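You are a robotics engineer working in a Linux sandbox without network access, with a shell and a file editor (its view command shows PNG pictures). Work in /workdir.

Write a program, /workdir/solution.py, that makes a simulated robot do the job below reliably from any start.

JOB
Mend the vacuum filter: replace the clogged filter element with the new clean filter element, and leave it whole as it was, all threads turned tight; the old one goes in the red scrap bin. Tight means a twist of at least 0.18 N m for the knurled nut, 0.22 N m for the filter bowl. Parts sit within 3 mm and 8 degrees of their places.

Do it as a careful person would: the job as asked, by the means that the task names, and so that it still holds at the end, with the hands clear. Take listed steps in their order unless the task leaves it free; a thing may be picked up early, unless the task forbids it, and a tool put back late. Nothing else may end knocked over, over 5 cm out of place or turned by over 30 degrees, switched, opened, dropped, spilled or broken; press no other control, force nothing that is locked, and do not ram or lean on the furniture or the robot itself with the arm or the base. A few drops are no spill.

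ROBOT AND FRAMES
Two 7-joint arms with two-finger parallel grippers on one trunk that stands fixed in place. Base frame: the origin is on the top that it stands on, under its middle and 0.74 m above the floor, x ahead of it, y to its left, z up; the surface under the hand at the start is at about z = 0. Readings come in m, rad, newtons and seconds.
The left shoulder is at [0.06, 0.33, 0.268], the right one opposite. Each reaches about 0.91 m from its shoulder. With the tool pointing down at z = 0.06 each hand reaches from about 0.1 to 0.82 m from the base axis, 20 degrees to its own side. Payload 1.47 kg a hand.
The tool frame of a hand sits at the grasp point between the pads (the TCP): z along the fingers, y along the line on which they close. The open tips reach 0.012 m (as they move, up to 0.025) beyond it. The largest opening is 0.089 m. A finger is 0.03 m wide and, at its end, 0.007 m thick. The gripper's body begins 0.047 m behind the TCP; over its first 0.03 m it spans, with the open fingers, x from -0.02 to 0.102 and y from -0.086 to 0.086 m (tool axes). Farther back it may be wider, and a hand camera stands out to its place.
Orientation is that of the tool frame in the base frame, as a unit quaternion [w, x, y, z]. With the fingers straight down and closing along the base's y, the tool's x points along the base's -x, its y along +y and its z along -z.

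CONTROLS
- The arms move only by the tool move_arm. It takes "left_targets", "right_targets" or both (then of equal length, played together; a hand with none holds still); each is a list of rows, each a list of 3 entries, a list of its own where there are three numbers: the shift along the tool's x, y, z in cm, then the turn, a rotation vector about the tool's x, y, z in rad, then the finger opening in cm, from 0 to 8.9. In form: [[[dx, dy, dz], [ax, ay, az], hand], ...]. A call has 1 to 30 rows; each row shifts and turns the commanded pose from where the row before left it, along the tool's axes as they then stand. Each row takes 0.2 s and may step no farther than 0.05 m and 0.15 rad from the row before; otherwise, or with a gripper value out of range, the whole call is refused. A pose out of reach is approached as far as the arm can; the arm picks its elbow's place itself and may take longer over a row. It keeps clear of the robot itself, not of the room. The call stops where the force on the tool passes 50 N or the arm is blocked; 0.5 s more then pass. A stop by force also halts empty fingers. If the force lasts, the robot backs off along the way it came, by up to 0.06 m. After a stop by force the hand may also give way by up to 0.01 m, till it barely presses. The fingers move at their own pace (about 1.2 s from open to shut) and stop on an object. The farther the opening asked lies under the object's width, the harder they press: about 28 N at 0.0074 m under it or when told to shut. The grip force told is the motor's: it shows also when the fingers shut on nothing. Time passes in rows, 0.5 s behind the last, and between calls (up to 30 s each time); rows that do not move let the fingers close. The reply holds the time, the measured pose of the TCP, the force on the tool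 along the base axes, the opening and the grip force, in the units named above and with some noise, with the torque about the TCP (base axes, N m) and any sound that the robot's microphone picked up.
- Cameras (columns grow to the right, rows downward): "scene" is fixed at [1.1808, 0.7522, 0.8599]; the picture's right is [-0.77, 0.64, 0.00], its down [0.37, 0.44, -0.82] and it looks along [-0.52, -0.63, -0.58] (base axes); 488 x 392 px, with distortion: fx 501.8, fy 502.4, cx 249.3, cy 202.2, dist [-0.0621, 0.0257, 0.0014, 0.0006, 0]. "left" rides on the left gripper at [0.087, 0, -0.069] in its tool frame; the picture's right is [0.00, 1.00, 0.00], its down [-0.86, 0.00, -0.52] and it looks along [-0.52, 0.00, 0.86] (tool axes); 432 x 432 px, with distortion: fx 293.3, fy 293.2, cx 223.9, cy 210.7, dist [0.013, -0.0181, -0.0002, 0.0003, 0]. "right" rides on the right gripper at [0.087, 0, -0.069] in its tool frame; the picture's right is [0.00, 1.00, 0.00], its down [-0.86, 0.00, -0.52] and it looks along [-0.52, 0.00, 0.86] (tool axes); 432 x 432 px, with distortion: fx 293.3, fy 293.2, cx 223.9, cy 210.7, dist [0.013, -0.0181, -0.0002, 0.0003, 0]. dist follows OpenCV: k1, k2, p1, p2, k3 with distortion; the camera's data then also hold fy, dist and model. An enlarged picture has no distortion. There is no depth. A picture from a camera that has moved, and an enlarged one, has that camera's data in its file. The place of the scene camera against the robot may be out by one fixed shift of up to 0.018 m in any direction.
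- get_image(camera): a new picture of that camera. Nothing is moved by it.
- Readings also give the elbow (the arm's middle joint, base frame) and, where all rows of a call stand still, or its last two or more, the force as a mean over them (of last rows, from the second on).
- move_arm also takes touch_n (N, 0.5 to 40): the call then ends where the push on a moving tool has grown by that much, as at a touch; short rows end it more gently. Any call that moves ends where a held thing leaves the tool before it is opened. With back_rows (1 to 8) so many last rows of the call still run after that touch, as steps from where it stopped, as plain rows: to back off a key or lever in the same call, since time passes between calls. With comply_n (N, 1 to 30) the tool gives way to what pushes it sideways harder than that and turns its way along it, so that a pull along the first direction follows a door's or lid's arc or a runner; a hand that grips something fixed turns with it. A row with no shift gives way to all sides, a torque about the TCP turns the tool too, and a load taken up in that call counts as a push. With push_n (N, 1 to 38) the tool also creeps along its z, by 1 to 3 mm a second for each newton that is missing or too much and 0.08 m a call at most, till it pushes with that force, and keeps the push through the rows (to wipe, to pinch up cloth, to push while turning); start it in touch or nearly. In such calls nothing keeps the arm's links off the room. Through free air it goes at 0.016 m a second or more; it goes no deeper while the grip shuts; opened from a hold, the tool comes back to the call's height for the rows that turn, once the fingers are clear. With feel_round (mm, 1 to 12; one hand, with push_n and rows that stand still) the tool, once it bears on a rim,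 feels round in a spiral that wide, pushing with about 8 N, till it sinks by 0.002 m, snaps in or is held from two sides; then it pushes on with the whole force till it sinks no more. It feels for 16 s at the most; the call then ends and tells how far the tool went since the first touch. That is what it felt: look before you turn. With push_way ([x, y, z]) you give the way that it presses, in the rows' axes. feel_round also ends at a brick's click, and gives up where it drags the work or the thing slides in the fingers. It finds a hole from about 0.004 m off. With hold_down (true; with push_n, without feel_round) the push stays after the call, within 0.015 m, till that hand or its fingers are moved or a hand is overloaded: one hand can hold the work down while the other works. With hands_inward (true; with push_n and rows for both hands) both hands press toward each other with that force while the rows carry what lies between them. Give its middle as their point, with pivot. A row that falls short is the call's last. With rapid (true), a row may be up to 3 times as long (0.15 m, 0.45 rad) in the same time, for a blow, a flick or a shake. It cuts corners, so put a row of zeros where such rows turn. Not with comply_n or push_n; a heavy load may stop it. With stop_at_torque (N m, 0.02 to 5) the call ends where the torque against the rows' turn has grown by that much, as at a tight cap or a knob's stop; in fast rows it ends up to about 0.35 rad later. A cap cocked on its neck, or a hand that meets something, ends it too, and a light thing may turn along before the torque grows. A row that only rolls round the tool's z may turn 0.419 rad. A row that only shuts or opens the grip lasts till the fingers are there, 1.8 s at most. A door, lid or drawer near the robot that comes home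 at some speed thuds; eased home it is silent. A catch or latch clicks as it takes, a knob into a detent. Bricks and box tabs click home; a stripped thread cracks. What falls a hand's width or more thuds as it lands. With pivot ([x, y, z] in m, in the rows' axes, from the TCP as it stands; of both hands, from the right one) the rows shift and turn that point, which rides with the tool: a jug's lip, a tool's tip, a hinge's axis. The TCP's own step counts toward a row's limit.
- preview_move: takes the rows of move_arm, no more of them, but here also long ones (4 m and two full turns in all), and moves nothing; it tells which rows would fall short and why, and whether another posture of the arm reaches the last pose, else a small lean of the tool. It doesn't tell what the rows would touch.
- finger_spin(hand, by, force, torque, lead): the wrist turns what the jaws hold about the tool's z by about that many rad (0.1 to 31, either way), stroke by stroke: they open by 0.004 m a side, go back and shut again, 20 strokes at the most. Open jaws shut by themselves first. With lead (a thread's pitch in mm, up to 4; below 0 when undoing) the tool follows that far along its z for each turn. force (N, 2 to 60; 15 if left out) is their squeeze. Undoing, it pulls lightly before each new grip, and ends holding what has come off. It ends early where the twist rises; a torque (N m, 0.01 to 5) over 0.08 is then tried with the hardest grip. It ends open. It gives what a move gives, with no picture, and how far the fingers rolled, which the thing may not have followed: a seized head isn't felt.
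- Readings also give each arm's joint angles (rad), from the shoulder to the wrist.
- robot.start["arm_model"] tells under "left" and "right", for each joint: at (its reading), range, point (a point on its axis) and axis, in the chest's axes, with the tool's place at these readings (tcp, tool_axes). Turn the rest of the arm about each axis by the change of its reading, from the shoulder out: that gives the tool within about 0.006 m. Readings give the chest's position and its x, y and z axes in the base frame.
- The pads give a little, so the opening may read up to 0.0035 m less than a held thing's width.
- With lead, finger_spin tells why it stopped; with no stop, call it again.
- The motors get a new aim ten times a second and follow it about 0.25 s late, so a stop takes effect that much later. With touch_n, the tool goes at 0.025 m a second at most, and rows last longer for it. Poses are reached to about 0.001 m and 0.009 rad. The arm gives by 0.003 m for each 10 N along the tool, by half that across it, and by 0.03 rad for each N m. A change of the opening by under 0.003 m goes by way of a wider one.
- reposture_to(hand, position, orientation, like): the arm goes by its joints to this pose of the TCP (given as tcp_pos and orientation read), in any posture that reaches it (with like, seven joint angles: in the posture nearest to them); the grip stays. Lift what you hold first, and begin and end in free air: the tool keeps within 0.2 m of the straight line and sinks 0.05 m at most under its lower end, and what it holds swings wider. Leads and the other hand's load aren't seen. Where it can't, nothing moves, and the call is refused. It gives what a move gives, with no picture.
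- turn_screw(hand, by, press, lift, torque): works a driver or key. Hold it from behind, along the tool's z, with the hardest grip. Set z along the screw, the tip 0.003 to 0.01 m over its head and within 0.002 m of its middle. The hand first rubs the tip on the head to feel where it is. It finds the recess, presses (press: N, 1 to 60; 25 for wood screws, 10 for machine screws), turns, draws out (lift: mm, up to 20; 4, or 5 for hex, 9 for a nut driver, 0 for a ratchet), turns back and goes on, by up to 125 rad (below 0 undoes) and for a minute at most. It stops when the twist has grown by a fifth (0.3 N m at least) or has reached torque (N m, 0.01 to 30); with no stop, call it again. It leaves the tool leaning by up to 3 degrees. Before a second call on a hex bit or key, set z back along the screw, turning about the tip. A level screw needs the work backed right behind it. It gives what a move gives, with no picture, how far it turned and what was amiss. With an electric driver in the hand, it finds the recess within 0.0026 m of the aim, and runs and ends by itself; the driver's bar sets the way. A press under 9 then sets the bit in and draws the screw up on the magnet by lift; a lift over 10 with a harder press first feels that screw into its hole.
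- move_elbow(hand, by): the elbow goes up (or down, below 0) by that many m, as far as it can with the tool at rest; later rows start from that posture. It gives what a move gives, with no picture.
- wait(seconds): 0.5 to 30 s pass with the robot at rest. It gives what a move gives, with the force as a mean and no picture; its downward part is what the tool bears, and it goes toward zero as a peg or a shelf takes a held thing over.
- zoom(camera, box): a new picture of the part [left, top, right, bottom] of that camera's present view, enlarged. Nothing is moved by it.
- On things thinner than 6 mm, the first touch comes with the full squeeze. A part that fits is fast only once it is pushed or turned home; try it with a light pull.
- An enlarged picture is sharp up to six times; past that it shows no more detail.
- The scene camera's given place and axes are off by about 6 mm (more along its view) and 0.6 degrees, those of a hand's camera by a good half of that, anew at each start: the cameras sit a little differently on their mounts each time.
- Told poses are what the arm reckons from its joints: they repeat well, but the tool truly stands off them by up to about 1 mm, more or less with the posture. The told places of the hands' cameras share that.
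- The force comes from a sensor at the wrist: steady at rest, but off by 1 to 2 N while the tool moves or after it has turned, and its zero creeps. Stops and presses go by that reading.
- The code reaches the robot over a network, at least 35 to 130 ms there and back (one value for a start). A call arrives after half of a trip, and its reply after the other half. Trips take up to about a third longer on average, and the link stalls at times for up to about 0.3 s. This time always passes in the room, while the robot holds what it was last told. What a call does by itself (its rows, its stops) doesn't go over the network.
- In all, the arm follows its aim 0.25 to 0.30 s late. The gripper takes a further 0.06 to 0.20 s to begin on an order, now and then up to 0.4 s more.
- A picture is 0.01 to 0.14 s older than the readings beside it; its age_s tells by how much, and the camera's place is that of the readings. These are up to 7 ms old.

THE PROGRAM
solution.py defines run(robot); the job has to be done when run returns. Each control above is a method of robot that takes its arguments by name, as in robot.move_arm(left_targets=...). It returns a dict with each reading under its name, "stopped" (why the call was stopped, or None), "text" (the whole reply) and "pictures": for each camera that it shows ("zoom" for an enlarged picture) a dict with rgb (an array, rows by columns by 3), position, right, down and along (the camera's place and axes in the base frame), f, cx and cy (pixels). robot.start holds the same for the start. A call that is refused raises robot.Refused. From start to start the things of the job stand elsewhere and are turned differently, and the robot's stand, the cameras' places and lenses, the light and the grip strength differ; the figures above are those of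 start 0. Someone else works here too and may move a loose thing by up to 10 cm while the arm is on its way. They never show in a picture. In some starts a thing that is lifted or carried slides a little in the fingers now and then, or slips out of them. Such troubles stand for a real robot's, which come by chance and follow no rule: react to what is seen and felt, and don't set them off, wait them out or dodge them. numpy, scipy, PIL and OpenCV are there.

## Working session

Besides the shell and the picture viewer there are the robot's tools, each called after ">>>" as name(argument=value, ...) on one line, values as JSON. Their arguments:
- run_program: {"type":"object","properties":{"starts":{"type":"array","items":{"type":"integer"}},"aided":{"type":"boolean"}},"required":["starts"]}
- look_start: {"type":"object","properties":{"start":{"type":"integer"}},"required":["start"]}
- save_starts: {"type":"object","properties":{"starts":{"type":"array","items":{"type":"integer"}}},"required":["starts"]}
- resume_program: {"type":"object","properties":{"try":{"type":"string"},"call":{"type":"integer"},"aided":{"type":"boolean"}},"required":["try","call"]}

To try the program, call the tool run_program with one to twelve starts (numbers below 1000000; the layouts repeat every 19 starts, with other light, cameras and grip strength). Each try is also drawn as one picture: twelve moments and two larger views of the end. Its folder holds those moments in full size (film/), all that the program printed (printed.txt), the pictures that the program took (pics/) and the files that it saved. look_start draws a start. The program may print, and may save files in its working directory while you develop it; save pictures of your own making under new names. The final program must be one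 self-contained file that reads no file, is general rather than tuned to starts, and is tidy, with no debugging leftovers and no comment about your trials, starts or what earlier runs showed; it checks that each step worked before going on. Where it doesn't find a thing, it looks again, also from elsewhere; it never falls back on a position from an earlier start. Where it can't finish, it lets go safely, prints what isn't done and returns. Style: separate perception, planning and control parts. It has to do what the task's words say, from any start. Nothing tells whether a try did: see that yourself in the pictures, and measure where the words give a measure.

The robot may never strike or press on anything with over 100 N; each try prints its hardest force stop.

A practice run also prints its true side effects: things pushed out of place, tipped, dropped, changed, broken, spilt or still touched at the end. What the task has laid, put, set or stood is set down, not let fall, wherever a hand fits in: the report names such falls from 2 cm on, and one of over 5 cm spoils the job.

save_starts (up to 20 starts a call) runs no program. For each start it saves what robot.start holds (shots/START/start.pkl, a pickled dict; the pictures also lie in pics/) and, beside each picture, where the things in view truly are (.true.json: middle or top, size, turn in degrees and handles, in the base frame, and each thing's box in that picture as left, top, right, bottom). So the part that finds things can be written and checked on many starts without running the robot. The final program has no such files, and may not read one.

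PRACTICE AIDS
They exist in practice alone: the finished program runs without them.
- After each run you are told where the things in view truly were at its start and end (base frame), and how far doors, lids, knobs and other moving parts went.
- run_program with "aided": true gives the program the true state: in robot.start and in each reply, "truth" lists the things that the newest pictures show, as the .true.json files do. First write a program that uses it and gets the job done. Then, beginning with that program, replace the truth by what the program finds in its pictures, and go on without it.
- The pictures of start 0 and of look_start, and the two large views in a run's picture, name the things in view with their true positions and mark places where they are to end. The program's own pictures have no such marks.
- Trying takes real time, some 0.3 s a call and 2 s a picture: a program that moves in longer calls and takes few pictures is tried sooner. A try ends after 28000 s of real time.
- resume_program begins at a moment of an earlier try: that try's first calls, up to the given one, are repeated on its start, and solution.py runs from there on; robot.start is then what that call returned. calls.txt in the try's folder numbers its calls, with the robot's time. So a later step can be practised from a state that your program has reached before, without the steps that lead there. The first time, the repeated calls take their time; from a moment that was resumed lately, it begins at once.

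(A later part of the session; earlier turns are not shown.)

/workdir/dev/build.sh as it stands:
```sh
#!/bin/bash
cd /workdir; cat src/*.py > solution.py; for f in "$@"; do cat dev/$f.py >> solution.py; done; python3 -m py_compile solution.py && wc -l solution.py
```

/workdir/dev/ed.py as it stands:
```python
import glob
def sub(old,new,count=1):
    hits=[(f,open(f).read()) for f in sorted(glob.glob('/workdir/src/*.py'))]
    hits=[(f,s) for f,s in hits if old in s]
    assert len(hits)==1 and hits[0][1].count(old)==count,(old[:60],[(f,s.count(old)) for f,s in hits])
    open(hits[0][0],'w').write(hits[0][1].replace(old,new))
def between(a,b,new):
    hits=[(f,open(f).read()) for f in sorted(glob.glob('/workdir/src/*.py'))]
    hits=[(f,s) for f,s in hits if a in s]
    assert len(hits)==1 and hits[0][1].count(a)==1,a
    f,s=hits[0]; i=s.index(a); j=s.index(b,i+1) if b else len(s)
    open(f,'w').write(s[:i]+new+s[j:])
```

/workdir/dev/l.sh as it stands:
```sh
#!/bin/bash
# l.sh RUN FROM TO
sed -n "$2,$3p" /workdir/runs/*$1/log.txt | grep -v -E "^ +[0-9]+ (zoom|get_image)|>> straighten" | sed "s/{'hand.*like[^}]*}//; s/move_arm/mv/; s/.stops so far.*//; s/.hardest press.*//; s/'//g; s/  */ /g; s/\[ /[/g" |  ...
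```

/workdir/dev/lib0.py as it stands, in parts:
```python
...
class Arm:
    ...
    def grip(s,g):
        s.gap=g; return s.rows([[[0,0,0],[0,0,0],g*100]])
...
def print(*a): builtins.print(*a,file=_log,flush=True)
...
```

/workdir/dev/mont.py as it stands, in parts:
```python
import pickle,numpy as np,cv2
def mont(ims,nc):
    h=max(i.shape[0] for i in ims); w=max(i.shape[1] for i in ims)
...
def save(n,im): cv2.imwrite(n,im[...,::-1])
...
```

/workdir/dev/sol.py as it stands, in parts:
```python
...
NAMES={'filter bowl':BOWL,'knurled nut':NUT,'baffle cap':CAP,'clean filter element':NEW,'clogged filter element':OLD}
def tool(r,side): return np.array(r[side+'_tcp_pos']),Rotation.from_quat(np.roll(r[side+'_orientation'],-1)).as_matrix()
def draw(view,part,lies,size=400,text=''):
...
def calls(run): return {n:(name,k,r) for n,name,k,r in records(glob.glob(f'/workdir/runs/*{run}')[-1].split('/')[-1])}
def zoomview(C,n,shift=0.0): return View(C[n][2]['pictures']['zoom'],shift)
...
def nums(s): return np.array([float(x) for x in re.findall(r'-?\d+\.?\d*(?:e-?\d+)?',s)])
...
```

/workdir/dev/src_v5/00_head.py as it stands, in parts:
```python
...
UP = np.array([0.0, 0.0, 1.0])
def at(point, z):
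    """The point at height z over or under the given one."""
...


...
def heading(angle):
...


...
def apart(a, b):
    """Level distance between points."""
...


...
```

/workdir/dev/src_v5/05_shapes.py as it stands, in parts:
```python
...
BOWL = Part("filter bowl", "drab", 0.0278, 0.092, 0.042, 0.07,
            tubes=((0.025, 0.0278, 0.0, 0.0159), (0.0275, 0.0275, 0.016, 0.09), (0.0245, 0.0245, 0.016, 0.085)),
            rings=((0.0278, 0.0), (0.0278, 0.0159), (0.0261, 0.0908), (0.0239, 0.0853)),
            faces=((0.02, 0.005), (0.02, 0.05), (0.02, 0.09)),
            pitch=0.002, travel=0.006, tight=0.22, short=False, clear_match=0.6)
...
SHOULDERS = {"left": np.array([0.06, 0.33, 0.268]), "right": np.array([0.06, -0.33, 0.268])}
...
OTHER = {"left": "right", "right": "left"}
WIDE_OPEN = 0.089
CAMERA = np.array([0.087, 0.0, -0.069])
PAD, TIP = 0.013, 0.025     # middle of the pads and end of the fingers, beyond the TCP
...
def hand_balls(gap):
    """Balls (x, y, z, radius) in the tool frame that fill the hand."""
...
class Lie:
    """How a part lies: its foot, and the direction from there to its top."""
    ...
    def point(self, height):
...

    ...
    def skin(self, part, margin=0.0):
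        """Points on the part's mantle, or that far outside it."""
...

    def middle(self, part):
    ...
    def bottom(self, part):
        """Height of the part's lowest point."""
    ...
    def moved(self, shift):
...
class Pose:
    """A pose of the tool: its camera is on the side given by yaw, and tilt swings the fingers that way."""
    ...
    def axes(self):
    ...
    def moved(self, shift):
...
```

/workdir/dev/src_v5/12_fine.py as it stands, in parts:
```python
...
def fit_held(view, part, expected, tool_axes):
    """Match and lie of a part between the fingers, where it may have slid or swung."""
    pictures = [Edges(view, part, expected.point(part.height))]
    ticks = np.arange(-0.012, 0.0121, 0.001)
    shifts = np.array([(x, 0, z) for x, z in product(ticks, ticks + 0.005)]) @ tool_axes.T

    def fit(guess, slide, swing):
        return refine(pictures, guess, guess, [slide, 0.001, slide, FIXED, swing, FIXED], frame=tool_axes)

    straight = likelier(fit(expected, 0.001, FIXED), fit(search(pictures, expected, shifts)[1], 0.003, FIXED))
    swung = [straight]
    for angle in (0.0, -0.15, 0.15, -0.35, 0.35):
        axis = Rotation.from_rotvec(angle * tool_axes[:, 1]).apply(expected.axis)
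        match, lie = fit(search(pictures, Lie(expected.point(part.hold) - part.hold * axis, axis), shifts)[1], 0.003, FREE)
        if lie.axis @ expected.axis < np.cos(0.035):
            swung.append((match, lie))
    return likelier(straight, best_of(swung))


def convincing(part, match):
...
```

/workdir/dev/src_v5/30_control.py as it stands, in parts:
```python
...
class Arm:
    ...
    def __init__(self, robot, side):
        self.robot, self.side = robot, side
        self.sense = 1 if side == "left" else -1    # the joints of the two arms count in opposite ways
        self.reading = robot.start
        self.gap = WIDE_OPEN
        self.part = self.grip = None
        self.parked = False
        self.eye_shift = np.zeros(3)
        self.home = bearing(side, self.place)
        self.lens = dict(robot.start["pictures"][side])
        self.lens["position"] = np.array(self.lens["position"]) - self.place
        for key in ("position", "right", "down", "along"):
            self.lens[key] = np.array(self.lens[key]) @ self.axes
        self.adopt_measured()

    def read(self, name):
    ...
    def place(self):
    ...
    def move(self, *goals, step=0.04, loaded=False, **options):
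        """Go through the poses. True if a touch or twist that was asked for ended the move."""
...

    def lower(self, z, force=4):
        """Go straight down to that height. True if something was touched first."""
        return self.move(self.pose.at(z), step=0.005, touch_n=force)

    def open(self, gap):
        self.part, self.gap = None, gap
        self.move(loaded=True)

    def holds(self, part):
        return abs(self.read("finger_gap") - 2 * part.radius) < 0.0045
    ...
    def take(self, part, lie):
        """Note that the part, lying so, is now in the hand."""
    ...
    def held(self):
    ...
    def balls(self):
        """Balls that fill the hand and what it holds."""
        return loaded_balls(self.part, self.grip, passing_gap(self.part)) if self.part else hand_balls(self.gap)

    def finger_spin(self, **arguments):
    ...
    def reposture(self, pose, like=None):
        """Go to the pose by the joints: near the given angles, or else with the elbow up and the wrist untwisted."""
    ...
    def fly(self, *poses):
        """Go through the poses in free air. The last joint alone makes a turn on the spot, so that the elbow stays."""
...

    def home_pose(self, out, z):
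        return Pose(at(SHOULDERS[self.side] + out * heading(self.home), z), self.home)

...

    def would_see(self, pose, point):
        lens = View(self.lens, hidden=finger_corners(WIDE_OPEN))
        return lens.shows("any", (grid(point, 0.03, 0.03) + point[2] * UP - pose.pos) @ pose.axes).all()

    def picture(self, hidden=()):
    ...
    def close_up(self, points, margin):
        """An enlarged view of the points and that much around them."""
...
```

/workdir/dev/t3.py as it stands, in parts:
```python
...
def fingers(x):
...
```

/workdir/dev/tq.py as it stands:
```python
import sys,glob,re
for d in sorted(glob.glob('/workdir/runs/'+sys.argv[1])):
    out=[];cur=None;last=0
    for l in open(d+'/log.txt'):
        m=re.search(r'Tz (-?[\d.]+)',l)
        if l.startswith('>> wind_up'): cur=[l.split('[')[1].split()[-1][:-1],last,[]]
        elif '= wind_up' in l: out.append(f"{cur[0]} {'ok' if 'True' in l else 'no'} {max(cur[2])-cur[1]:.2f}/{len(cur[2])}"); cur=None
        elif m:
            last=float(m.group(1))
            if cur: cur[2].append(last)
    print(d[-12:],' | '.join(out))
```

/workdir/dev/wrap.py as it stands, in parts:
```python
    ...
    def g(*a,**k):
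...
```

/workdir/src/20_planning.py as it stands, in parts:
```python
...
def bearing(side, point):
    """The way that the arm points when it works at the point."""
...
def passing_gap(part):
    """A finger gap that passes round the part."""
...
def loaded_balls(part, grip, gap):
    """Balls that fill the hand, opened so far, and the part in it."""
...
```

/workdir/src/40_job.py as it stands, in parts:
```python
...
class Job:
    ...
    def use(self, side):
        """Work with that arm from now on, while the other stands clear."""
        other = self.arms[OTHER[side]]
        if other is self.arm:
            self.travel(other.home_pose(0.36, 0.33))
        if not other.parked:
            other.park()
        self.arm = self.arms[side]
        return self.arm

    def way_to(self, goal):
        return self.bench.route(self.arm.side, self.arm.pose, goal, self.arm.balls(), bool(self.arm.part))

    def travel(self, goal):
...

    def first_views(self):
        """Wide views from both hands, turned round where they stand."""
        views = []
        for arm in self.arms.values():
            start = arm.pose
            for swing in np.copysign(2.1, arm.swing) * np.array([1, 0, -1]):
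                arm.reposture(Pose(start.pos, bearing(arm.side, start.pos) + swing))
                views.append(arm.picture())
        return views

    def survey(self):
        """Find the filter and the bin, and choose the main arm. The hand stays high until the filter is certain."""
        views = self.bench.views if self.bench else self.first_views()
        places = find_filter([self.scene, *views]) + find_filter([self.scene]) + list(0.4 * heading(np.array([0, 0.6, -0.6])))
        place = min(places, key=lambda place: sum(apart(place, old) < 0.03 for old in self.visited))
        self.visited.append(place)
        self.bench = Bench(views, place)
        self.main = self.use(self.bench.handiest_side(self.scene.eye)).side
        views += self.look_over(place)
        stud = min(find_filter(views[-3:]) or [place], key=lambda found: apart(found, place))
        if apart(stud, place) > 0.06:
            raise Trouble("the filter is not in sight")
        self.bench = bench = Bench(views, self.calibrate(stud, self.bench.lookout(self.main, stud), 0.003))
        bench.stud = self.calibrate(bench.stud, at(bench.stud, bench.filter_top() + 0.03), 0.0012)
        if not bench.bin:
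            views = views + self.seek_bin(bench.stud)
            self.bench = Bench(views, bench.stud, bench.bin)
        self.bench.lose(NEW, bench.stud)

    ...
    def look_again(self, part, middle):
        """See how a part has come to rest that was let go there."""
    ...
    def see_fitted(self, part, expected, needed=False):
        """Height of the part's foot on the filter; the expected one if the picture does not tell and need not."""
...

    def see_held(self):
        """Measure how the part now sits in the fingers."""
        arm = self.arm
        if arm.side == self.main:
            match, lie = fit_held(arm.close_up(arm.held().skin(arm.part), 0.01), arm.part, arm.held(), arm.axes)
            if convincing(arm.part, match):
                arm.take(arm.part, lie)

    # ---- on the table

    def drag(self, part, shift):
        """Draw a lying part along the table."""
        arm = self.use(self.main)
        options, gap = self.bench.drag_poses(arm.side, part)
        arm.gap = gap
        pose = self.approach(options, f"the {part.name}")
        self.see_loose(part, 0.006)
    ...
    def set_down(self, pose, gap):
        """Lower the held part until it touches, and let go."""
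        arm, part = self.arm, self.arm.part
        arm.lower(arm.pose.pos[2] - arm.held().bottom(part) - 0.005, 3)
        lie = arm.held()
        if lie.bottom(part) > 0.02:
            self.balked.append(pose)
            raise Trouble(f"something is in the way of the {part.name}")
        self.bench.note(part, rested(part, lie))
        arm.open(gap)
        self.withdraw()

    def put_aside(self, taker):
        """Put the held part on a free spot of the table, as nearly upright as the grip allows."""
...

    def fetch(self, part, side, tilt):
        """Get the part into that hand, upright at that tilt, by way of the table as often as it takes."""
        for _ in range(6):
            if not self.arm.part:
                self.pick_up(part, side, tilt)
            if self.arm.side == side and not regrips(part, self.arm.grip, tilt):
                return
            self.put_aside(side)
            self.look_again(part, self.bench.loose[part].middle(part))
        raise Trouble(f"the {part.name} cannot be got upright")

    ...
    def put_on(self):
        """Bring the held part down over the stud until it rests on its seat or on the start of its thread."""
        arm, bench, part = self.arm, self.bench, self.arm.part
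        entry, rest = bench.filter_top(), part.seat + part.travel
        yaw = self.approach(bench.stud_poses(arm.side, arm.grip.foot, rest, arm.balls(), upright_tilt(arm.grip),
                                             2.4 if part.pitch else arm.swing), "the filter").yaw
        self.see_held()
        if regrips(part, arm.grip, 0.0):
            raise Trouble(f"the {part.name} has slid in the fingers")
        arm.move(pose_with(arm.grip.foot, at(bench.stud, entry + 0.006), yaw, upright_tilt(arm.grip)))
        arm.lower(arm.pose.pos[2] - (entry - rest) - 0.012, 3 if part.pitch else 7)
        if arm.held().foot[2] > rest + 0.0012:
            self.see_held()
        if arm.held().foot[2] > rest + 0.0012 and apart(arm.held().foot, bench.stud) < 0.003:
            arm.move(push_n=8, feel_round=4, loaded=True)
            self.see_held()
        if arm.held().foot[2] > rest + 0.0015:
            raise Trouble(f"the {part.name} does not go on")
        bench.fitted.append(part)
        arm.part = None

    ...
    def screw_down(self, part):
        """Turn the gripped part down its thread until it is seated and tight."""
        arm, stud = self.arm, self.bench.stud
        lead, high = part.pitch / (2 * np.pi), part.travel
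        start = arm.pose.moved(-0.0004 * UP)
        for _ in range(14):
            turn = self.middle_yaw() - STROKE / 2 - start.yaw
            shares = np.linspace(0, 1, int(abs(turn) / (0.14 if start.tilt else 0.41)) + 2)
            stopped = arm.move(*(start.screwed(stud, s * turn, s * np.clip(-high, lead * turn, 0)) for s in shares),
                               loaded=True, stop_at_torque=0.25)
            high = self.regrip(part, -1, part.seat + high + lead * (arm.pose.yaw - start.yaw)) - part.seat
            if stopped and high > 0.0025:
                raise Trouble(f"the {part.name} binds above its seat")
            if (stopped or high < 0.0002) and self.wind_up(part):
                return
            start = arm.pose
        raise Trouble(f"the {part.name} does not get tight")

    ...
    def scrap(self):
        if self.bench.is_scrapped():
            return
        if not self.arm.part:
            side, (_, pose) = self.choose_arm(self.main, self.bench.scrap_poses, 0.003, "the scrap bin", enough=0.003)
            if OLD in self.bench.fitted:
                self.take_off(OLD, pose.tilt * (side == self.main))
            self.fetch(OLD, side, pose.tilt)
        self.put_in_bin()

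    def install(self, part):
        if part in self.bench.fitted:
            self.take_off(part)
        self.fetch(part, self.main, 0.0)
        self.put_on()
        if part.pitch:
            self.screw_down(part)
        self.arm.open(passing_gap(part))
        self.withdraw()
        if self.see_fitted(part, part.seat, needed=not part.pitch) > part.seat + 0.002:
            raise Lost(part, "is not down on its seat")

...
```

View /workdir/dev/m.png

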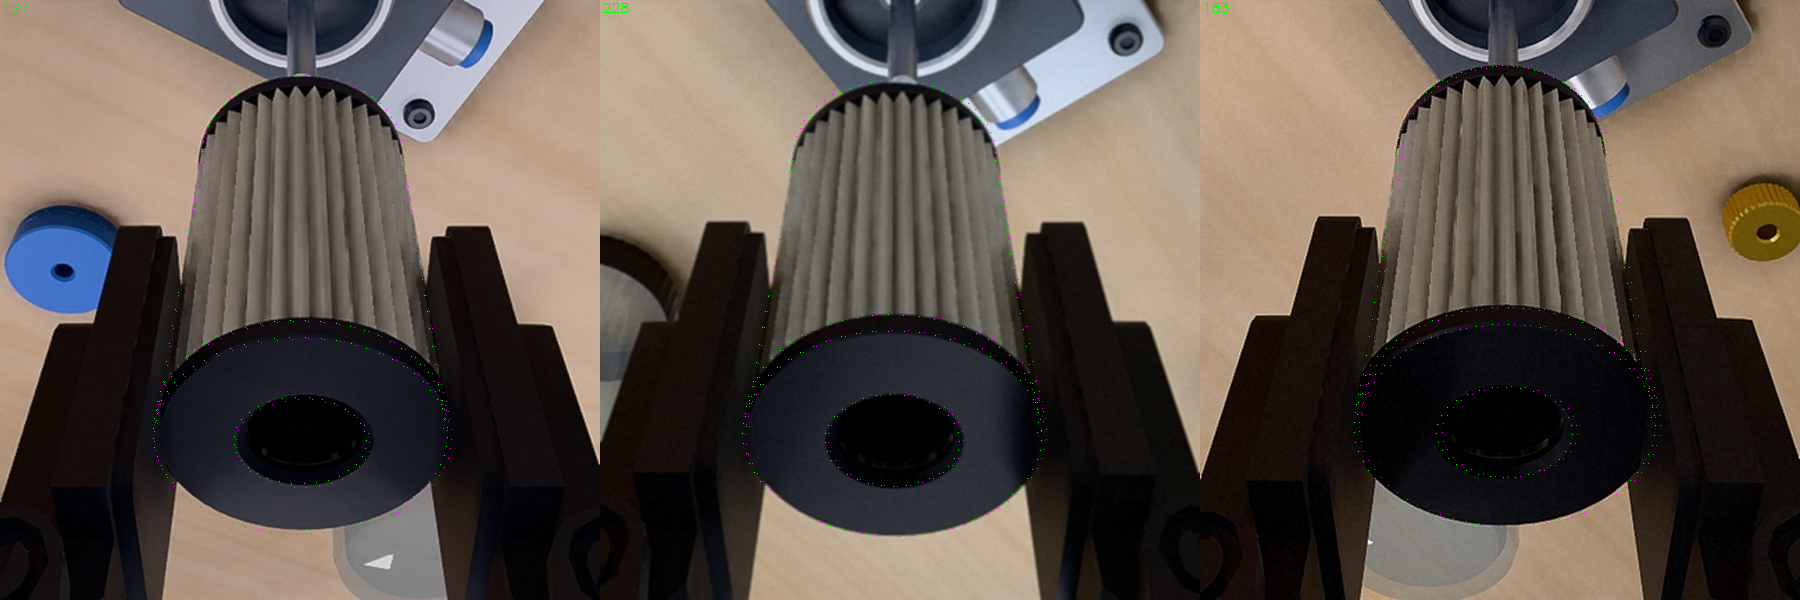

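```bash
cd /workdir/dev && cat > e43.py <<'EOF'
from ed import *
# home, park, unpark
sub('''        self.home = bearing(side, self.place)
''','''        self.home = np.array([HOME_AHEAD, *self.place[1:]])
''')
between('''    def home_pose(self, out, z):''','''    def would_see''','''    def way_up(self):
        """Poses from home to upright over the arm's own foot, along which the elbow does not stick out."""
        way = bearing(self.side, self.home)
        places = [at(SHOULDERS[self.side] + out * heading(way), z) for out, z in ((0.33, 0.56), (0.22, 0.63))]
        return [Pose(place, way) for place in (self.home, *places)]

    def park(self):
        """Stand the arm up, out of the other arm's way."""
        self.fly(*self.way_up())
        self.parked = True

    def unpark(self):
        self.move(*self.way_up()[::-1])

''')
sub('''WIDE_OPEN = 0.089
''','''HOME_AHEAD = 0.39   # with its hand this far ahead, an arm keeps its elbow over its own foot
WIDE_OPEN = 0.089
''')
between('''        other = self.arms[OTHER[side]]
        if other is self.arm:''','''    def way_to''','''        other = self.arms[OTHER[side]]
        if not other.parked:
            if other is self.arm:
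                self.travel(other.way_up()[0])
            other.park()
        self.arm = self.arms[side]
        if self.arm.parked:
            self.arm.unpark()
        return self.arm

''')
between('''    def first_views(self):''','''    def survey''','''    def first_views(self):
        """Wide views from both hands, turned round high over the table."""
        views = []
        for arm in self.arms.values():
            views.append(arm.picture())
            with suppress(*self.troubles):
                for swing in np.copysign(2.1, arm.swing) * np.array([1, -1, 0]):
                    arm.reposture(Pose(arm.home, bearing(arm.side, arm.home) + swing))
                    views.append(arm.picture())
        return views

''')
sub('''self.bench.scrap_poses, 0.003, "the scrap bin", enough=0.003)''','''self.bench.scrap_poses, 0.006, "the scrap bin", enough=0.0)''')
# gentle set down
sub('''    def lower(self, z, force=4):
        """Go straight down to that height. True if something was touched first."""
        return self.move(self.pose.at(z), step=0.005, touch_n=force)
''','''    def lower(self, z, force=4):
        """Go straight down to that height. True if something was touched first."""
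        return self.move(self.pose.at(z), step=0.005, touch_n=force)

    def touch_down(self, fall, beyond, force):
        """Go straight down to a touch, slowly from just before the expected fall to that far beyond it."""
        falls = np.arange(max(fall - 0.005, 0), fall + beyond, 0.0015)
        self.move(*(self.pose.moved(-fall * UP) for fall in falls), step=0.005, touch_n=force)
''')
sub('''        arm.lower(arm.pose.pos[2] - arm.held().bottom(part) - 0.005, 3)
''','''        arm.touch_down(arm.held().bottom(part), 0.006 + 0.5 * part.height, 3)
''')
sub('''        arm.lower(arm.pose.pos[2] - (entry - rest) - 0.012, 3 if part.pitch else 7)
        if arm.held().foot[2] > rest + 0.0012:
            self.see_held()
        if arm.held().foot[2] > rest + 0.0012 and apart(arm.held().foot, bench.stud) < 0.003:
            arm.move(push_n=8, feel_round=4, loaded=True)
''','''        arm.touch_down(entry + 0.006 - rest, 0.007, 5 if part.pitch else 8)
        seen = arm.held().foot[2] > rest + 0.0012 and self.see_held()
        if seen and arm.held().foot[2] > rest + 0.0012 and apart(arm.held().foot, bench.stud) < 0.003:
            arm.move(push_n=8, feel_round=3, loaded=True)
''')
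between('''    def see_held(self):''','''    # ---- on the table''','''    def see_held(self):
        """Measure how the part now sits in the main arm's fingers. True if the picture tells."""
        arm = self.arm
        if arm.side != self.main:
            return False
        match, lie = fit_held(arm.close_up(arm.held().skin(arm.part), 0.01), arm.part, arm.held(), arm.axes)
        if convincing(arm.part, match):
            arm.take(arm.part, lie)
        return convincing(arm.part, match)

''')
sub('''        """Balls that fill the hand and what it holds."""
        return loaded_balls(self.part, self.grip, passing_gap(self.part)) if self.part else hand_balls(self.gap)
''','''        """Balls that fill the hand and what it holds, which may have slid down in the fingers."""
        if not self.part:
            return hand_balls(self.gap)
        return loaded_balls(self.part, self.grip.moved(-0.15 * self.part.height * self.axes[2]), passing_gap(self.part))
''')
sub('''    for angle in (0.0, -0.15, 0.15, -0.35, 0.35):''','''    for angle in (0.0, -0.15, 0.15, -0.35, 0.35, -0.55, 0.55, -0.75, 0.75):''')
# regrip on retry
sub('''            self.put_aside(side)
            self.look_again(part, self.bench.loose[part].middle(part))
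        raise''','''            self.put_down_for(side)
        raise''')
sub('''    def fetch(self, part, side, tilt):''','''    def put_down_for(self, taker):
        """Put the held part down for a new grip, and see how it has come to rest."""
        part = self.arm.part
        self.put_aside(taker)
        self.look_again(part, self.bench.loose[part].middle(part))

    def fetch(self, part, side, tilt):''')
sub('''    def install(self, part):
        if part in self.bench.fitted:
''','''    def install(self, part):
        if self.arm.part:
            self.put_down_for(self.main)
        if part in self.bench.fitted:
''')
EOF
python3 e43.py; cat > t27.py <<'EOF'
from sol import *
r='036_start243'; C=calls(r); L=open(f'/workdir/runs/{r}/log.txt').read().split('\n'); sh=nums([l for l in L if '= stud' in l][-1])[3:]
ims=[]
for n in (330,339,348):
    p,R=tool(C[n-1][2],'right'); v=zoomview(C,n,R@sh); t=time.time(); m,l=fit_held(v,BOWL,Lie(p+R@[0,0,0.083],UP),R); print(m,(l.point(0.07)-p)@R,l.axis@R,time.time()-t)
    ims.append(draw(v,BOWL,[l],400,str(n)))
save('m.png',mont(ims,3))
EOF
python3 t27.py
```

```text
0.37532112 [ 0.    -0.001  0.028] [ 0.516 -0.001 -0.857] 0.548783540725708
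0.5569616 [-0.011 -0.     0.031] [ 0.696  0.    -0.718] 0.5392494201660156
0.39214632 [-0.007  0.     0.027] [ 0.533 -0.004 -0.846] 0.4601740837097168
```

View /workdir/dev/m.png

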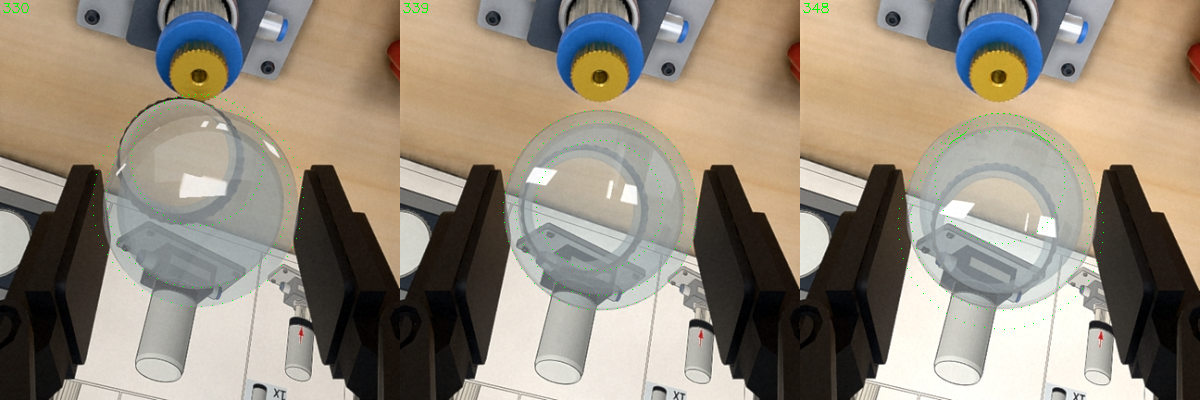

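```bash
cd /workdir/dev && cat > e44.py <<'EOF'
from ed import *
sub('''-0.15 * self.part.height * self.axes[2]''','''-0.2 * self.part.height * self.axes[2]''')
sub('''    ticks = np.arange(-0.012, 0.0121, 0.001)
    shifts = np.array([(x, 0, z) for x, z in product(ticks, ticks + 0.005)]) @ tool_axes.T
''','''    shifts = 0.001 * np.array(list(product(range(-12, 13), [0], range(-7, 22)))) @ tool_axes.T
''')
sub('''        falls = np.arange(max(fall - 0.005, 0), fall + beyond, 0.0015)
        self.move(*(self.pose.moved(-fall * UP) for fall in falls), step=0.005, touch_n=force)''','''        depths = np.arange(max(expected - 0.005, 0), expected + beyond, 0.0015)
        self.move(*(self.pose.moved(-depth * UP) for depth in depths), step=0.005, touch_n=force)''')
sub('''    def touch_down(self, fall, beyond, force):
        """Go straight down to a touch, slowly from just before the expected fall to that far beyond it."""''','''    def touch_down(self, expected, beyond, force):
        """Go straight down to a touch, slowly from just before the expected depth to that far beyond it."""''')
EOF
python3 e44.py; cd ..; dev/build.sh wrap
```

```text
1864 solution.py
```

>>> run_program(starts=[247,243,253,242,273,265,266,275])

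```text
start 247: the program ran to its end; ended at 573 s after 343 calls; force stops 0; side effects: none; picture: runs/037_start247/film.png
truly, at the start (base frame, m): clean filter element middle [0.459, -0.031, 0.028], turned 105.0 degrees; baffle cap middle [0.58, -0.04, 0.1], turned 180.0 degrees; knurled nut middle [0.58, -0.04, 0.114], turned 180.0 degrees; filter bowl middle [0.58, -0.04, 0.088], turned 180.0 degrees; clogged filter element middle [0.58, -0.04, 0.07], turned -180.0 degrees; red scrap bin top [0.705, 0.075, 0.003], turned 162.0 degrees
truly, at the end (base frame, m): clean filter element middle [0.58, -0.04, 0.07], turned 111.0 degrees; baffle cap middle [0.58, -0.04, 0.1], turned -170.0 degrees; knurled nut middle [0.58, -0.04, 0.114], turned 14.0 degrees; filter bowl middle [0.58, -0.04, 0.088], turned -48.0 degrees; clogged filter element middle [0.702, 0.076, 0.031], turned 57.0 degrees; red scrap bin top [0.705, 0.075, 0.003], turned 162.0 degrees; red scrap bin middle [0.709, 0.088, 0.038], turned 162.0 degrees; leaflet middle [0.621, -0.278, 0.133], turned -173.0 degrees
!! pick_up the baffle cap is not where it was
The element is changed, nut and bowl are tight, and the old element is in the bin.

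start 243: the program ran to its end; ended at 531 s after 324 calls; force stops 0; side effects: none; picture: runs/037_start243/film.png
truly, at the start (base frame, m): clean filter element middle [0.204, -0.167, 0.028], turned 8.0 degrees; baffle cap middle [0.24, -0.02, 0.1], turned -90.0 degrees; knurled nut middle [0.24, -0.02, 0.114], turned -90.0 degrees; filter bowl middle [0.24, -0.02, 0.088], turned -90.0 degrees; clogged filter element middle [0.24, -0.02, 0.07], turned -90.0 degrees; red scrap bin top [0.186, 0.17, 0.003], turned -87.0 degrees; leaflet middle [0.537, 0.0, 0.133], turned -98.0 degrees; red scrap bin middle [0.173, 0.17, 0.038], turned -87.0 degrees
truly, at the end (base frame, m): clean filter element middle [0.24, -0.02, 0.07], turned -34.0 degrees; baffle cap middle [0.24, -0.02, 0.1], turned 144.0 degrees; knurled nut middle [0.24, -0.02, 0.114], turned 44.0 degrees; filter bowl middle [0.24, -0.02, 0.088], turned 54.0 degrees; clogged filter element middle [0.191, 0.17, 0.031], turned 70.0 degrees; red scrap bin top [0.186, 0.17, 0.003], turned -87.0 degrees; red scrap bin middle [0.173, 0.17, 0.038], turned -87.0 degrees; leaflet middle [0.537, 0.0, 0.133], turned -98.0 degrees
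The element is changed, nut and bowl are tight, and the old element is in the bin.

start 253: the program ran to its end; ended at 658 s after 390 calls; force stops 0; side effects: none; picture: runs/037_start253/film.png
truly, at the start (base frame, m): clean filter element middle [0.441, 0.005, 0.028], turned 81.0 degrees; baffle cap middle [0.58, -0.04, 0.1], turned 180.0 degrees; knurled nut middle [0.58, -0.04, 0.114], turned 180.0 degrees; filter bowl middle [0.58, -0.04, 0.088], turned 180.0 degrees; clogged filter element middle [0.58, -0.04, 0.07], turned -180.0 degrees; red scrap bin top [0.809, -0.001, 0.003], turned -149.0 degrees; leaflet middle [0.703, -0.243, 0.133], turned 171.0 degrees
truly, at the end (base frame, m): clean filter element middle [0.58, -0.04, 0.07], turned 95.0 degrees; baffle cap middle [0.581, -0.04, 0.1], turned -179.0 degrees; knurled nut middle [0.58, -0.04, 0.114], turned 24.0 degrees; filter bowl middle [0.58, -0.04, 0.088], turned -46.0 degrees; clogged filter element middle [0.815, 0.007, 0.031], turned -155.0 degrees; leaflet middle [0.703, -0.243, 0.133], turned 171.0 degrees; red scrap bin middle [0.803, 0.01, 0.038], turned -149.0 degrees
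!! pick_up the clean element is not where it was
The element is changed, nut and bowl are tight, and the old element is in the bin.

start 242: the program ran to its end; ended at 995 s after 535 calls; force stops 0; side effects: none; picture: runs/037_start242/film.png
truly, at the start (base frame, m): clean filter element middle [0.402, -0.211, 0.028], turned 16.0 degrees; baffle cap middle [0.39, -0.07, 0.1], turned -90.0 degrees; knurled nut middle [0.39, -0.07, 0.114], turned -90.0 degrees; filter bowl middle [0.39, -0.07, 0.088], turned -90.0 degrees; clogged filter element middle [0.39, -0.07, 0.07], turned -90.0 degrees; red scrap bin top [0.268, 0.176, 0.003], turned -93.0 degrees; leaflet middle [0.594, -0.022, 0.133], turned -94.0 degrees; red scrap bin middle [0.255, 0.177, 0.038], turned -93.0 degrees
truly, at the end (base frame, m): clean filter element middle [0.39, -0.07, 0.07], turned 38.0 degrees; baffle cap middle [0.39, -0.07, 0.1], turned -84.0 degrees; knurled nut middle [0.39, -0.07, 0.114], turned 122.0 degrees; filter bowl middle [0.39, -0.07, 0.088], turned 4.0 degrees; clogged filter element middle [0.28, 0.172, 0.031], turned 174.0 degrees; red scrap bin top [0.268, 0.176, 0.003], turned -93.0 degrees; leaflet middle [0.594, -0.022, 0.133], turned -94.0 degrees; red scrap bin middle [0.255, 0.177, 0.038], turned -93.0 degrees
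!! pick_up the filter bowl is not where it was
!! install the filter bowl is not down on its seat
!! lift the filter bowl is caught
!! install the filter bowl is not down on its seat
The element is changed, nut and bowl are tight, and the old element is in the bin.

start 273: the program ran to its end; ended at 703 s after 397 calls; force stops 0; side effects: none; picture: runs/037_start273/film.png
truly, at the start (base frame, m): clean filter element middle [0.031, -0.082, 0.028], turned 27.0 degrees; baffle cap middle [0.14, 0.08, 0.1], turned -90.0 degrees; knurled nut middle [0.14, 0.08, 0.114], turned -90.0 degrees; filter bowl middle [0.14, 0.08, 0.088], turned -90.0 degrees; clogged filter element middle [0.14, 0.08, 0.07], turned -90.0 degrees; leaflet middle [0.39, 0.2, 0.133], turned -96.0 degrees
truly, at the end (base frame, m): clean filter element middle [0.14, 0.08, 0.07], turned 13.0 degrees; baffle cap middle [0.14, 0.08, 0.1], turned -125.0 degrees; knurled nut middle [0.14, 0.08, 0.114], turned 132.0 degrees; filter bowl middle [0.14, 0.08, 0.088], turned 59.0 degrees; clogged filter element middle [0.026, 0.207, 0.031], turned -145.0 degrees; red scrap bin top [0.021, 0.201, 0.003], turned -82.0 degrees; red scrap bin middle [0.008, 0.199, 0.038], turned -82.0 degrees; leaflet middle [0.39, 0.2, 0.133], turned -96.0 degrees
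!! pick_up the baffle cap is not where it was
The element is changed, nut and bowl are tight, and the old element is in the bin.

start 265: the program ran to its end; ended at 516 s after 308 calls; force stops 0; side effects: none; picture: runs/037_start265/film.png
truly, at the start (base frame, m): clean filter element middle [0.47, -0.062, 0.028], turned -159.0 degrees; baffle cap middle [0.58, -0.04, 0.1], turned 180.0 degrees; knurled nut middle [0.58, -0.04, 0.114], turned 180.0 degrees; filter bowl middle [0.58, -0.04, 0.088], turned 180.0 degrees; clogged filter element middle [0.58, -0.04, 0.07], turned -180.0 degrees; red scrap bin top [0.861, 0.05, 0.003], turned 163.0 degrees; leaflet middle [0.629, -0.257, 0.133], turned -169.0 degrees
truly, at the end (base frame, m): clean filter element middle [0.58, -0.04, 0.07], turned -150.0 degrees; baffle cap middle [0.581, -0.04, 0.1], turned 179.0 degrees; knurled nut middle [0.58, -0.04, 0.114], turned 16.0 degrees; filter bowl middle [0.58, -0.04, 0.088], turned -50.0 degrees; clogged filter element middle [0.875, 0.049, 0.031], turned 111.0 degrees; red scrap bin top [0.861, 0.05, 0.003], turned 163.0 degrees; leaflet middle [0.629, -0.257, 0.133], turned -169.0 degrees; red scrap bin middle [0.865, 0.063, 0.038], turned 163.0 degrees
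The element is changed, nut and bowl are tight, and the old element is in the bin.

start 266: the program ran to its end; ended at 530 s after 320 calls; force stops 0; side effects: none; picture: runs/037_start266/film.png
truly, at the start (base frame, m): clean filter element middle [0.459, -0.031, 0.028], turned 105.0 degrees; baffle cap middle [0.58, -0.04, 0.1], turned 180.0 degrees; knurled nut middle [0.58, -0.04, 0.114], turned 180.0 degrees; filter bowl middle [0.58, -0.04, 0.088], turned 180.0 degrees; clogged filter element middle [0.58, -0.04, 0.07], turned -180.0 degrees; red scrap bin top [0.705, 0.075, 0.003], turned 162.0 degrees; leaflet middle [0.621, -0.278, 0.133], turned -173.0 degrees
truly, at the end (base frame, m): clean filter element middle [0.58, -0.04, 0.07], turned 111.0 degrees; baffle cap middle [0.58, -0.041, 0.1], turned -179.0 degrees; knurled nut middle [0.58, -0.04, 0.114], turned 24.0 degrees; filter bowl middle [0.58, -0.04, 0.088], turned -45.0 degrees; clogged filter element middle [0.695, 0.072, 0.031], turned 57.0 degrees; red scrap bin top [0.705, 0.075, 0.003], turned 162.0 degrees; red scrap bin middle [0.709, 0.088, 0.038], turned 162.0 degrees; leaflet middle [0.621, -0.278, 0.133], turned -173.0 degrees
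The element is changed, nut and bowl are tight, and the old element is in the bin.

start 275: the program ran to its end; ended at 625 s after 364 calls; force stops 0; side effects: none; picture: runs/037_start275/film.png
truly, at the start (base frame, m): clean filter element middle [0.12, -0.118, 0.028], turned 5.0 degrees; baffle cap middle [0.226, -0.042, 0.1], turned -135.0 degrees; knurled nut middle [0.226, -0.042, 0.114], turned -135.0 degrees; filter bowl middle [0.226, -0.042, 0.088], turned -135.0 degrees; clogged filter element middle [0.226, -0.042, 0.07], turned -135.0 degrees; red scrap bin top [0.353, 0.044, 0.003], turned -174.0 degrees; leaflet middle [0.393, -0.265, 0.133], turned -143.0 degrees; red scrap bin middle [0.351, 0.057, 0.038], turned -174.0 degrees
truly, at the end (base frame, m): clean filter element middle [0.226, -0.042, 0.07], turned -73.0 degrees; baffle cap middle [0.226, -0.042, 0.1], turned 68.0 degrees; knurled nut middle [0.226, -0.042, 0.114], turned 88.0 degrees; filter bowl middle [0.226, -0.042, 0.088], turned 11.0 degrees; clogged filter element middle [0.355, 0.031, 0.031], turned -142.0 degrees; red scrap bin top [0.353, 0.044, 0.003], turned -174.0 degrees; red scrap bin middle [0.351, 0.057, 0.038], turned -174.0 degrees; leaflet middle [0.393, -0.265, 0.133], turned -143.0 degrees
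!! pick_up the knurled nut is not where it was
The element is changed, nut and bowl are tight, and the old element is in the bin.
```

```bash
cd /workdir/dev; python3 tq.py '037*'; n=$(grep -n "put_on" ../runs/037_start242/log.txt | sed -n 4p | cut -d: -f1); W=150 ./l.sh 037_start242 $n 2000 | grep -E "^!!|fit_|>> (put_on|unscrew|lift|wind_up)|finger_spin|touch|stopped" | sed 's/ F \[.*Tz/ Tz/; s/ q \[.*el [-0-9.]*//; s/\[filter bowl\]//; s/\]\[.*1\.\]\].*//' | cut -c1-110 | head -90
```

```text
037_start242 nut ok 0.36/15 | bowl ok 0.56/3 | bowl ok 0.76/3 | bowl ok 0.69/3
037_start243 nut no 0.07/4 | nut ok 0.30/11 | bowl ok 0.59/3
037_start247 nut ok 0.32/15 | bowl ok 0.48/4
037_start253 nut no 0.05/4 | nut no 0.27/12 | nut ok 0.32/5 | bowl ok 0.76/4
037_start265 nut ok 0.38/4 | bowl ok 0.82/3
037_start266 nut ok 0.28/15 | bowl ok 0.73/3
037_start273 nut ok 0.35/15 | bowl ok 0.42/4
037_start275 nut ok 0.31/7 | bowl ok 0.58/4
>> put_on []
 = fit_held  [0.6035,Lie[391.3 -71.3 154.9
 304 514.7 r mv 24 {touch_n: 5} [390.4 -69.8 131.9] Tz 0.01 gap 0.0556 25.4 {stopped: 21 (rig
 = fit_on_stud  [0.4922,Lie[391.1 -70.4 47.3
 = fit_on_stud  [0.5623,Lie[391.1 -70.4 44.9
 = fit_on_stud  [0.4881,Lie[391.1 -70.4 43.7
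 = fit_on_stud  [0.5423,Lie[391.1 -70.4 42.6
>> wind_up 
 = fit_on_stud  [0.4883,Lie[391.1 -70.4 44.5
!! install Lost(the filter bowl is not down on its seat)
 = fit_anyhow  [0.4323,Lie[393.8 -69.9 48. 
 = fit_anyhow  [0.3895,Lie[393.9 -70.1 48. 
 = fit_anyhow  [0.1429,Lie[79.2 -261.5 27.8][0.43 -0.9 -0. ]] 14.0s
 = fit_anyhow  [0.1443,Lie[119.4 -362.6 27.8][-0.3 0.96 -0. ]] 17.0s
 = fit_near  [0.6234,Lie[391.3 -70.7 43. 
 369 680.5 r mv 11 {touch_n: 4} [391.1 -71.1 125.7] Tz 0.01 gap 0.0748 0.1 
 = fit_near  [0.5657,Lie[391.8 -70.6 42.6
>> lift [filter bowl,Lie[391.8 -70.6 42.6
 372 683.5 r mv 3 {touch_n: 12} [391. -69.9 126.4] Tz 0.04 gap 0.056 25.2 {stopped: 3 (right 
!! lift Lost(the filter bowl is caught)
 = fit_anyhow  [0.6137,Lie[391.8 -70.1 44. 
 = fit_on_stud  [0.6690,Lie[391.1 -70.4 43.6
 392 734.2 r mv 10 {touch_n: 6} [390.8 -70.3 126.5] Tz 0.02 gap 0.0748 0.1 
>> unscrew [filter bowl,0.0436]
 = fit_on_stud  [0.4142,Lie[391.1 -70.4 42.9
 = fit_on_stud  [0.3741,Lie[391.1 -70.4 44.7
 403 753.6 r mv 3 {touch_n: 4} [390.1 -70.1 130.3] Tz 0.05 gap 0.0552 26.5 {stopped: 3 (rig
 = fit_on_stud  [0.3521,Lie[391.1 -70.4 46.6
 410 764.8 r mv 3 {touch_n: 4} [390.1 -70. 131.7] Tz 0.03 gap 0.056 26.7 {stopped: 2 (right
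 = fit_on_stud  [0.4786,Lie[391.1 -70.4 48.1
 417 776.2 r mv 3 {touch_n: 4} [391. -70.3 139.7] Tz 0.0 gap 0.056 27.7 
>> lift [filter bowl,Lie[391. -70.3 56. 
 418 777.5 r mv 3 {touch_n: 12} [390.8 -70.4 147.8] Tz 0.0 gap 0.056 27.7 
>> put_on []
 = fit_held  [0.6169,Lie[391.3 -71.1 153.8
 424 785.8 r mv 24 {touch_n: 5} [390.3 -69.8 132.9] Tz 0.01 gap 0.056 27.6 {stopped: 21 (righ
 = fit_on_stud  [0.4525,Lie[391.1 -70.4 48.6
 = fit_on_stud  [0.5707,Lie[391.1 -70.4 45.2
 = fit_on_stud  [0.5346,Lie[391.1 -70.4 43.6
 = fit_on_stud  [0.5010,Lie[391.1 -70.4 42.8
>> wind_up 
 = fit_on_stud  [0.3927,Lie[391.1 -70.4 46. 
!! install Lost(the filter bowl is not down on its seat)
 = fit_anyhow  [0.4364,Lie[393.8 -69.8 48. 
 = fit_anyhow  [0.5982,Lie[391.8 -70.1 44.3
 = fit_on_stud  [0.6768,Lie[391.1 -70.4 43. 
 476 902.1 r mv 10 {touch_n: 6} [391.4 -70.5 125.7] Tz 0.01 gap 0.0748 0.1 
>> unscrew [filter bowl,0.0430]
 = fit_on_stud  [0.4050,Lie[391.1 -70.4 42.6
 = fit_on_stud  [0.4660,Lie[391.1 -70.4 44.5
 = fit_on_stud  [0.3467,Lie[391.1 -70.4 45.5
 493 931.1 r mv 3 {touch_n: 4} [390.2 -69.9 130.1] Tz -0.01 gap 0.0556 27.5 {stopped: 3 (ri
 = fit_on_stud  [0.5302,Lie[391.1 -70.4 47.6
 500 942.8 r mv 3 {touch_n: 4} [391.7 -71.1 139.6] Tz 0.01 gap 0.0552 23.6 
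>> lift [filter bowl,Lie[391.7 -71.1 56.1
 501 944.0 r mv 3 {touch_n: 12} [391.6 -70.9 146.6] Tz 0.01 gap 0.0552 23.9 
>> put_on []
 = fit_held  [0.6052,Lie[391.6 -71.1 154.2
 507 952.6 r mv 24 {touch_n: 5} [390.3 -69.9 132.7] Tz 0.02 gap 0.0552 24.0 {stopped: 22 (r
 = fit_on_stud  [0.4710,Lie[391.1 -70.4 48.1
 = fit_on_stud  [0.3668,Lie[391.1 -70.4 46.1
 = fit_on_stud  [0.4029,Lie[391.1 -70.4 42.4
 = fit_on_stud  [0.5236,Lie[391.1 -70.4 42.7
>> wind_up 
 = fit_on_stud  [0.6084,Lie[391.1 -70.4 43.8
```

```bash
cd /workdir/dev; cat > hs.py <<'EOF'
from sol import *
from collections import defaultdict
R=defaultdict(list); P={p.name:p for p in NAMES.values()}
for d in sorted(glob.glob('/workdir/runs/03[02567]*')):
    L=open(d+'/log.txt').read().split('\n'); last=None; g=None; mode=None
    for i,l in enumerate(L):
        if '= fit_on_stud' in l:
            p=P[l.split('[')[1].split(']')[0]]; x=nums(l); last=(p.name,x[3]-1e3*p.seat,x[0])
            if mode=='off': R['first',p.name].append(last[1:]); mode=None
        elif l.startswith('>> take_off'): mode='off'
        elif l.startswith('>> put_on'): mode='on'
        elif l.startswith('>> take ['): part=P[l.split('[')[1].split(',')[0]]
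        elif '= grip Lie' in l: g=nums(l)
        elif mode=='on' and 'touch_n' in l:
            z=nums(l.split('}')[1])[2]; R['touch',part.name].append((z-g[2]-1e3*(part.seat+part.travel),0)); mode='on2'
        elif l.startswith('>> wind_up'): R['wind',last[0]].append(last[1:])
        elif (l.startswith(('>> install','>> stand_clear','!! install'))) and mode=='on2' and last and last[0]==part.name: R['final',last[0]].append(last[1:]); mode=None
for k in sorted(R): a=np.array(R[k]); print(k,len(a),np.percentile(a[:,0],[0,10,50,90,100]).round(1),np.percentile(a[:,1],[0,10,50]).round(2))
EOF
python3 hs.py
```

```text
('final', 'baffle cap') 44 [-0.6 -0.3  0.1  0.7  0.9] [0.85 0.86 0.88]
('final', 'clean element') 44 [-0.9 -0.5  0.   0.5  0.8] [0.79 0.82 0.84]
('final', 'filter bowl') 45 [-0.6 -0.2  0.4  1.2  4. ] [0.39 0.52 0.63]
('final', 'knurled nut') 44 [-0.7 -0.3  0.1  0.6  1.1] [0.77 0.85 0.89]
('first', 'baffle cap') 45 [-0.6 -0.2  0.1  0.5  0.9] [0.85 0.88 0.89]
('first', 'clogged element') 45 [-0.7 -0.5 -0.1  0.4  3.3] [0.77 0.8  0.83]
('first', 'filter bowl') 47 [-0.7 -0.5  0.3  1.   1.6] [0.46 0.57 0.65]
('first', 'knurled nut') 45 [-0.7 -0.5  0.   0.6  1.4] [0.75 0.88 0.92]
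('touch', 'baffle cap') 44 [-0.6 -0.4 -0.  11.8 12.5] [0. 0. 0.]
('touch', 'clean element') 44 [-1.4 -0.9 -0.4  5.3  6. ] [0. 0. 0.]
('touch', 'filter bowl') 53 [-0.6 -0.2  0.3 43.  69.7] [0. 0. 0.]
('touch', 'knurled nut') 48 [-112.1   -1.2   -0.5   -0.1    1.2] [0. 0. 0.]
('wind', 'filter bowl') 48 [-0.6 -0.3  0.   0.7  1.5] [0.37 0.49 0.56]
('wind', 'knurled nut') 79 [-1.  -0.5  0.   0.3  1.2] [0.41 0.91 0.94]
```

```bash
cd /workdir/dev; cat > e45.py <<'EOF'
from ed import *
sub('''        if self.see_fitted(part, part.seat, needed=not part.pitch) > part.seat + 0.002:''','''        if not part.pitch and self.see_fitted(part, part.seat, needed=True) > part.seat + 0.0025:''')
sub('''if stopped and high > 0.0025:''','''if stopped and high > 0.003:''')
EOF
python3 e45.py; cat > fr.py <<'EOF'
from sol import *
for d in sorted(glob.glob('/workdir/runs/'+sys.argv[1])):
    L=open(d+'/log.txt').read().split('\n'); stud=[nums(l)[:3]*1e3 for l in L if '= stud' in l]
    for i,l in enumerate(L):
        if 'feel_round' in l:
            a=[x for x in L[:i] if 'fit_held' in x][-1]; b=[x for x in L[i:] if 'fit_held' in x][0]
            t0=float([x for x in L[:i] if 'move_arm' in x][-1].split()[1])
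            print(d[-12:],a.split('[')[1][:8],(nums(a)[1:4]-stud[-1]).round(1),(nums(b)[1:4]-stud[-1]).round(1),nums(b)[4:6],f'{float(l.split()[1])-t0:.0f}s',l.split('F ')[1].split('Tz')[0])
EOF
python3 fr.py '03[57]*'
```

```text
035_start230 baffle c [  0.1   0.3 105.6] [ 0.1 -0.9 94. ] [ 0.   -0.01] 7s [0.4, 1.3, 1.6] 
035_start231 clean el [ 1.1  0.2 47.8] [ 0.5  0.4 41.7] [0.   0.01] 3s [0.2, -0.3, 0.4] 
035_start232 clean el [-0.4  0.3 48.1] [-1.4 -3.9 41.8] [0.04 0.07] 18s [-4.7, 2.8, 7.7] 
035_start232 baffle c [ -0.1   0.5 106.5] [-0.2 -0.1 94.5] [-0.01 -0.01] 4s [0.3, -0.4, 0.2] 
035_start235 baffle c [ -0.2   0.3 105.5] [-0.1 -0.1 94. ] [-0.    0.01] 10s [0.7, -0.9, 1.5] 
035_start236 clean el [ 0.5  0.7 47.3] [ 1.   0.1 41.9] [ 0.   -0.02] 6s [-0.3, 0.2, 0.5] 
035_start236 baffle c [  0.8   0.6 106.3] [ 0.3 -0.7 93.9] [-0. -0.] 4s [0.0, -0.1, 1.0] 
037_start242 clean el [-0.2 -0.4 47.3] [-0.2 -0.5 41.5] [-0.01 -0.  ] 18s [-0.9, 1.8, 6.4] 
037_start273 clean el [ 0.8  0.6 47.6] [ 0.3  1.1 40.8] [ 0.01 -0.01] 18s [-4.3, 0.2, 6.9] 
037_start273 baffle c [  1.    0.2 106. ] [ 0.4 -0.6 93.9] [-0.  0.] 3s [0.0, -0.3, 1.4] 
037_start275 clean el [ 0.3 -0.8 47.1] [ 0.2 -0.9 41.6] [-0.01  0.  ] 12s [-0.7, 0.9, 0.8] 
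037_start275 baffle c [  0.2  -0.7 105.5] [-0.8 -0.3 94.2] [-0.02  0.01] 15s [0.5, 0.1, 0.8] 
```

```bash
cd /workdir; dev/build.sh wrap
```

```text
1864 solution.py
```

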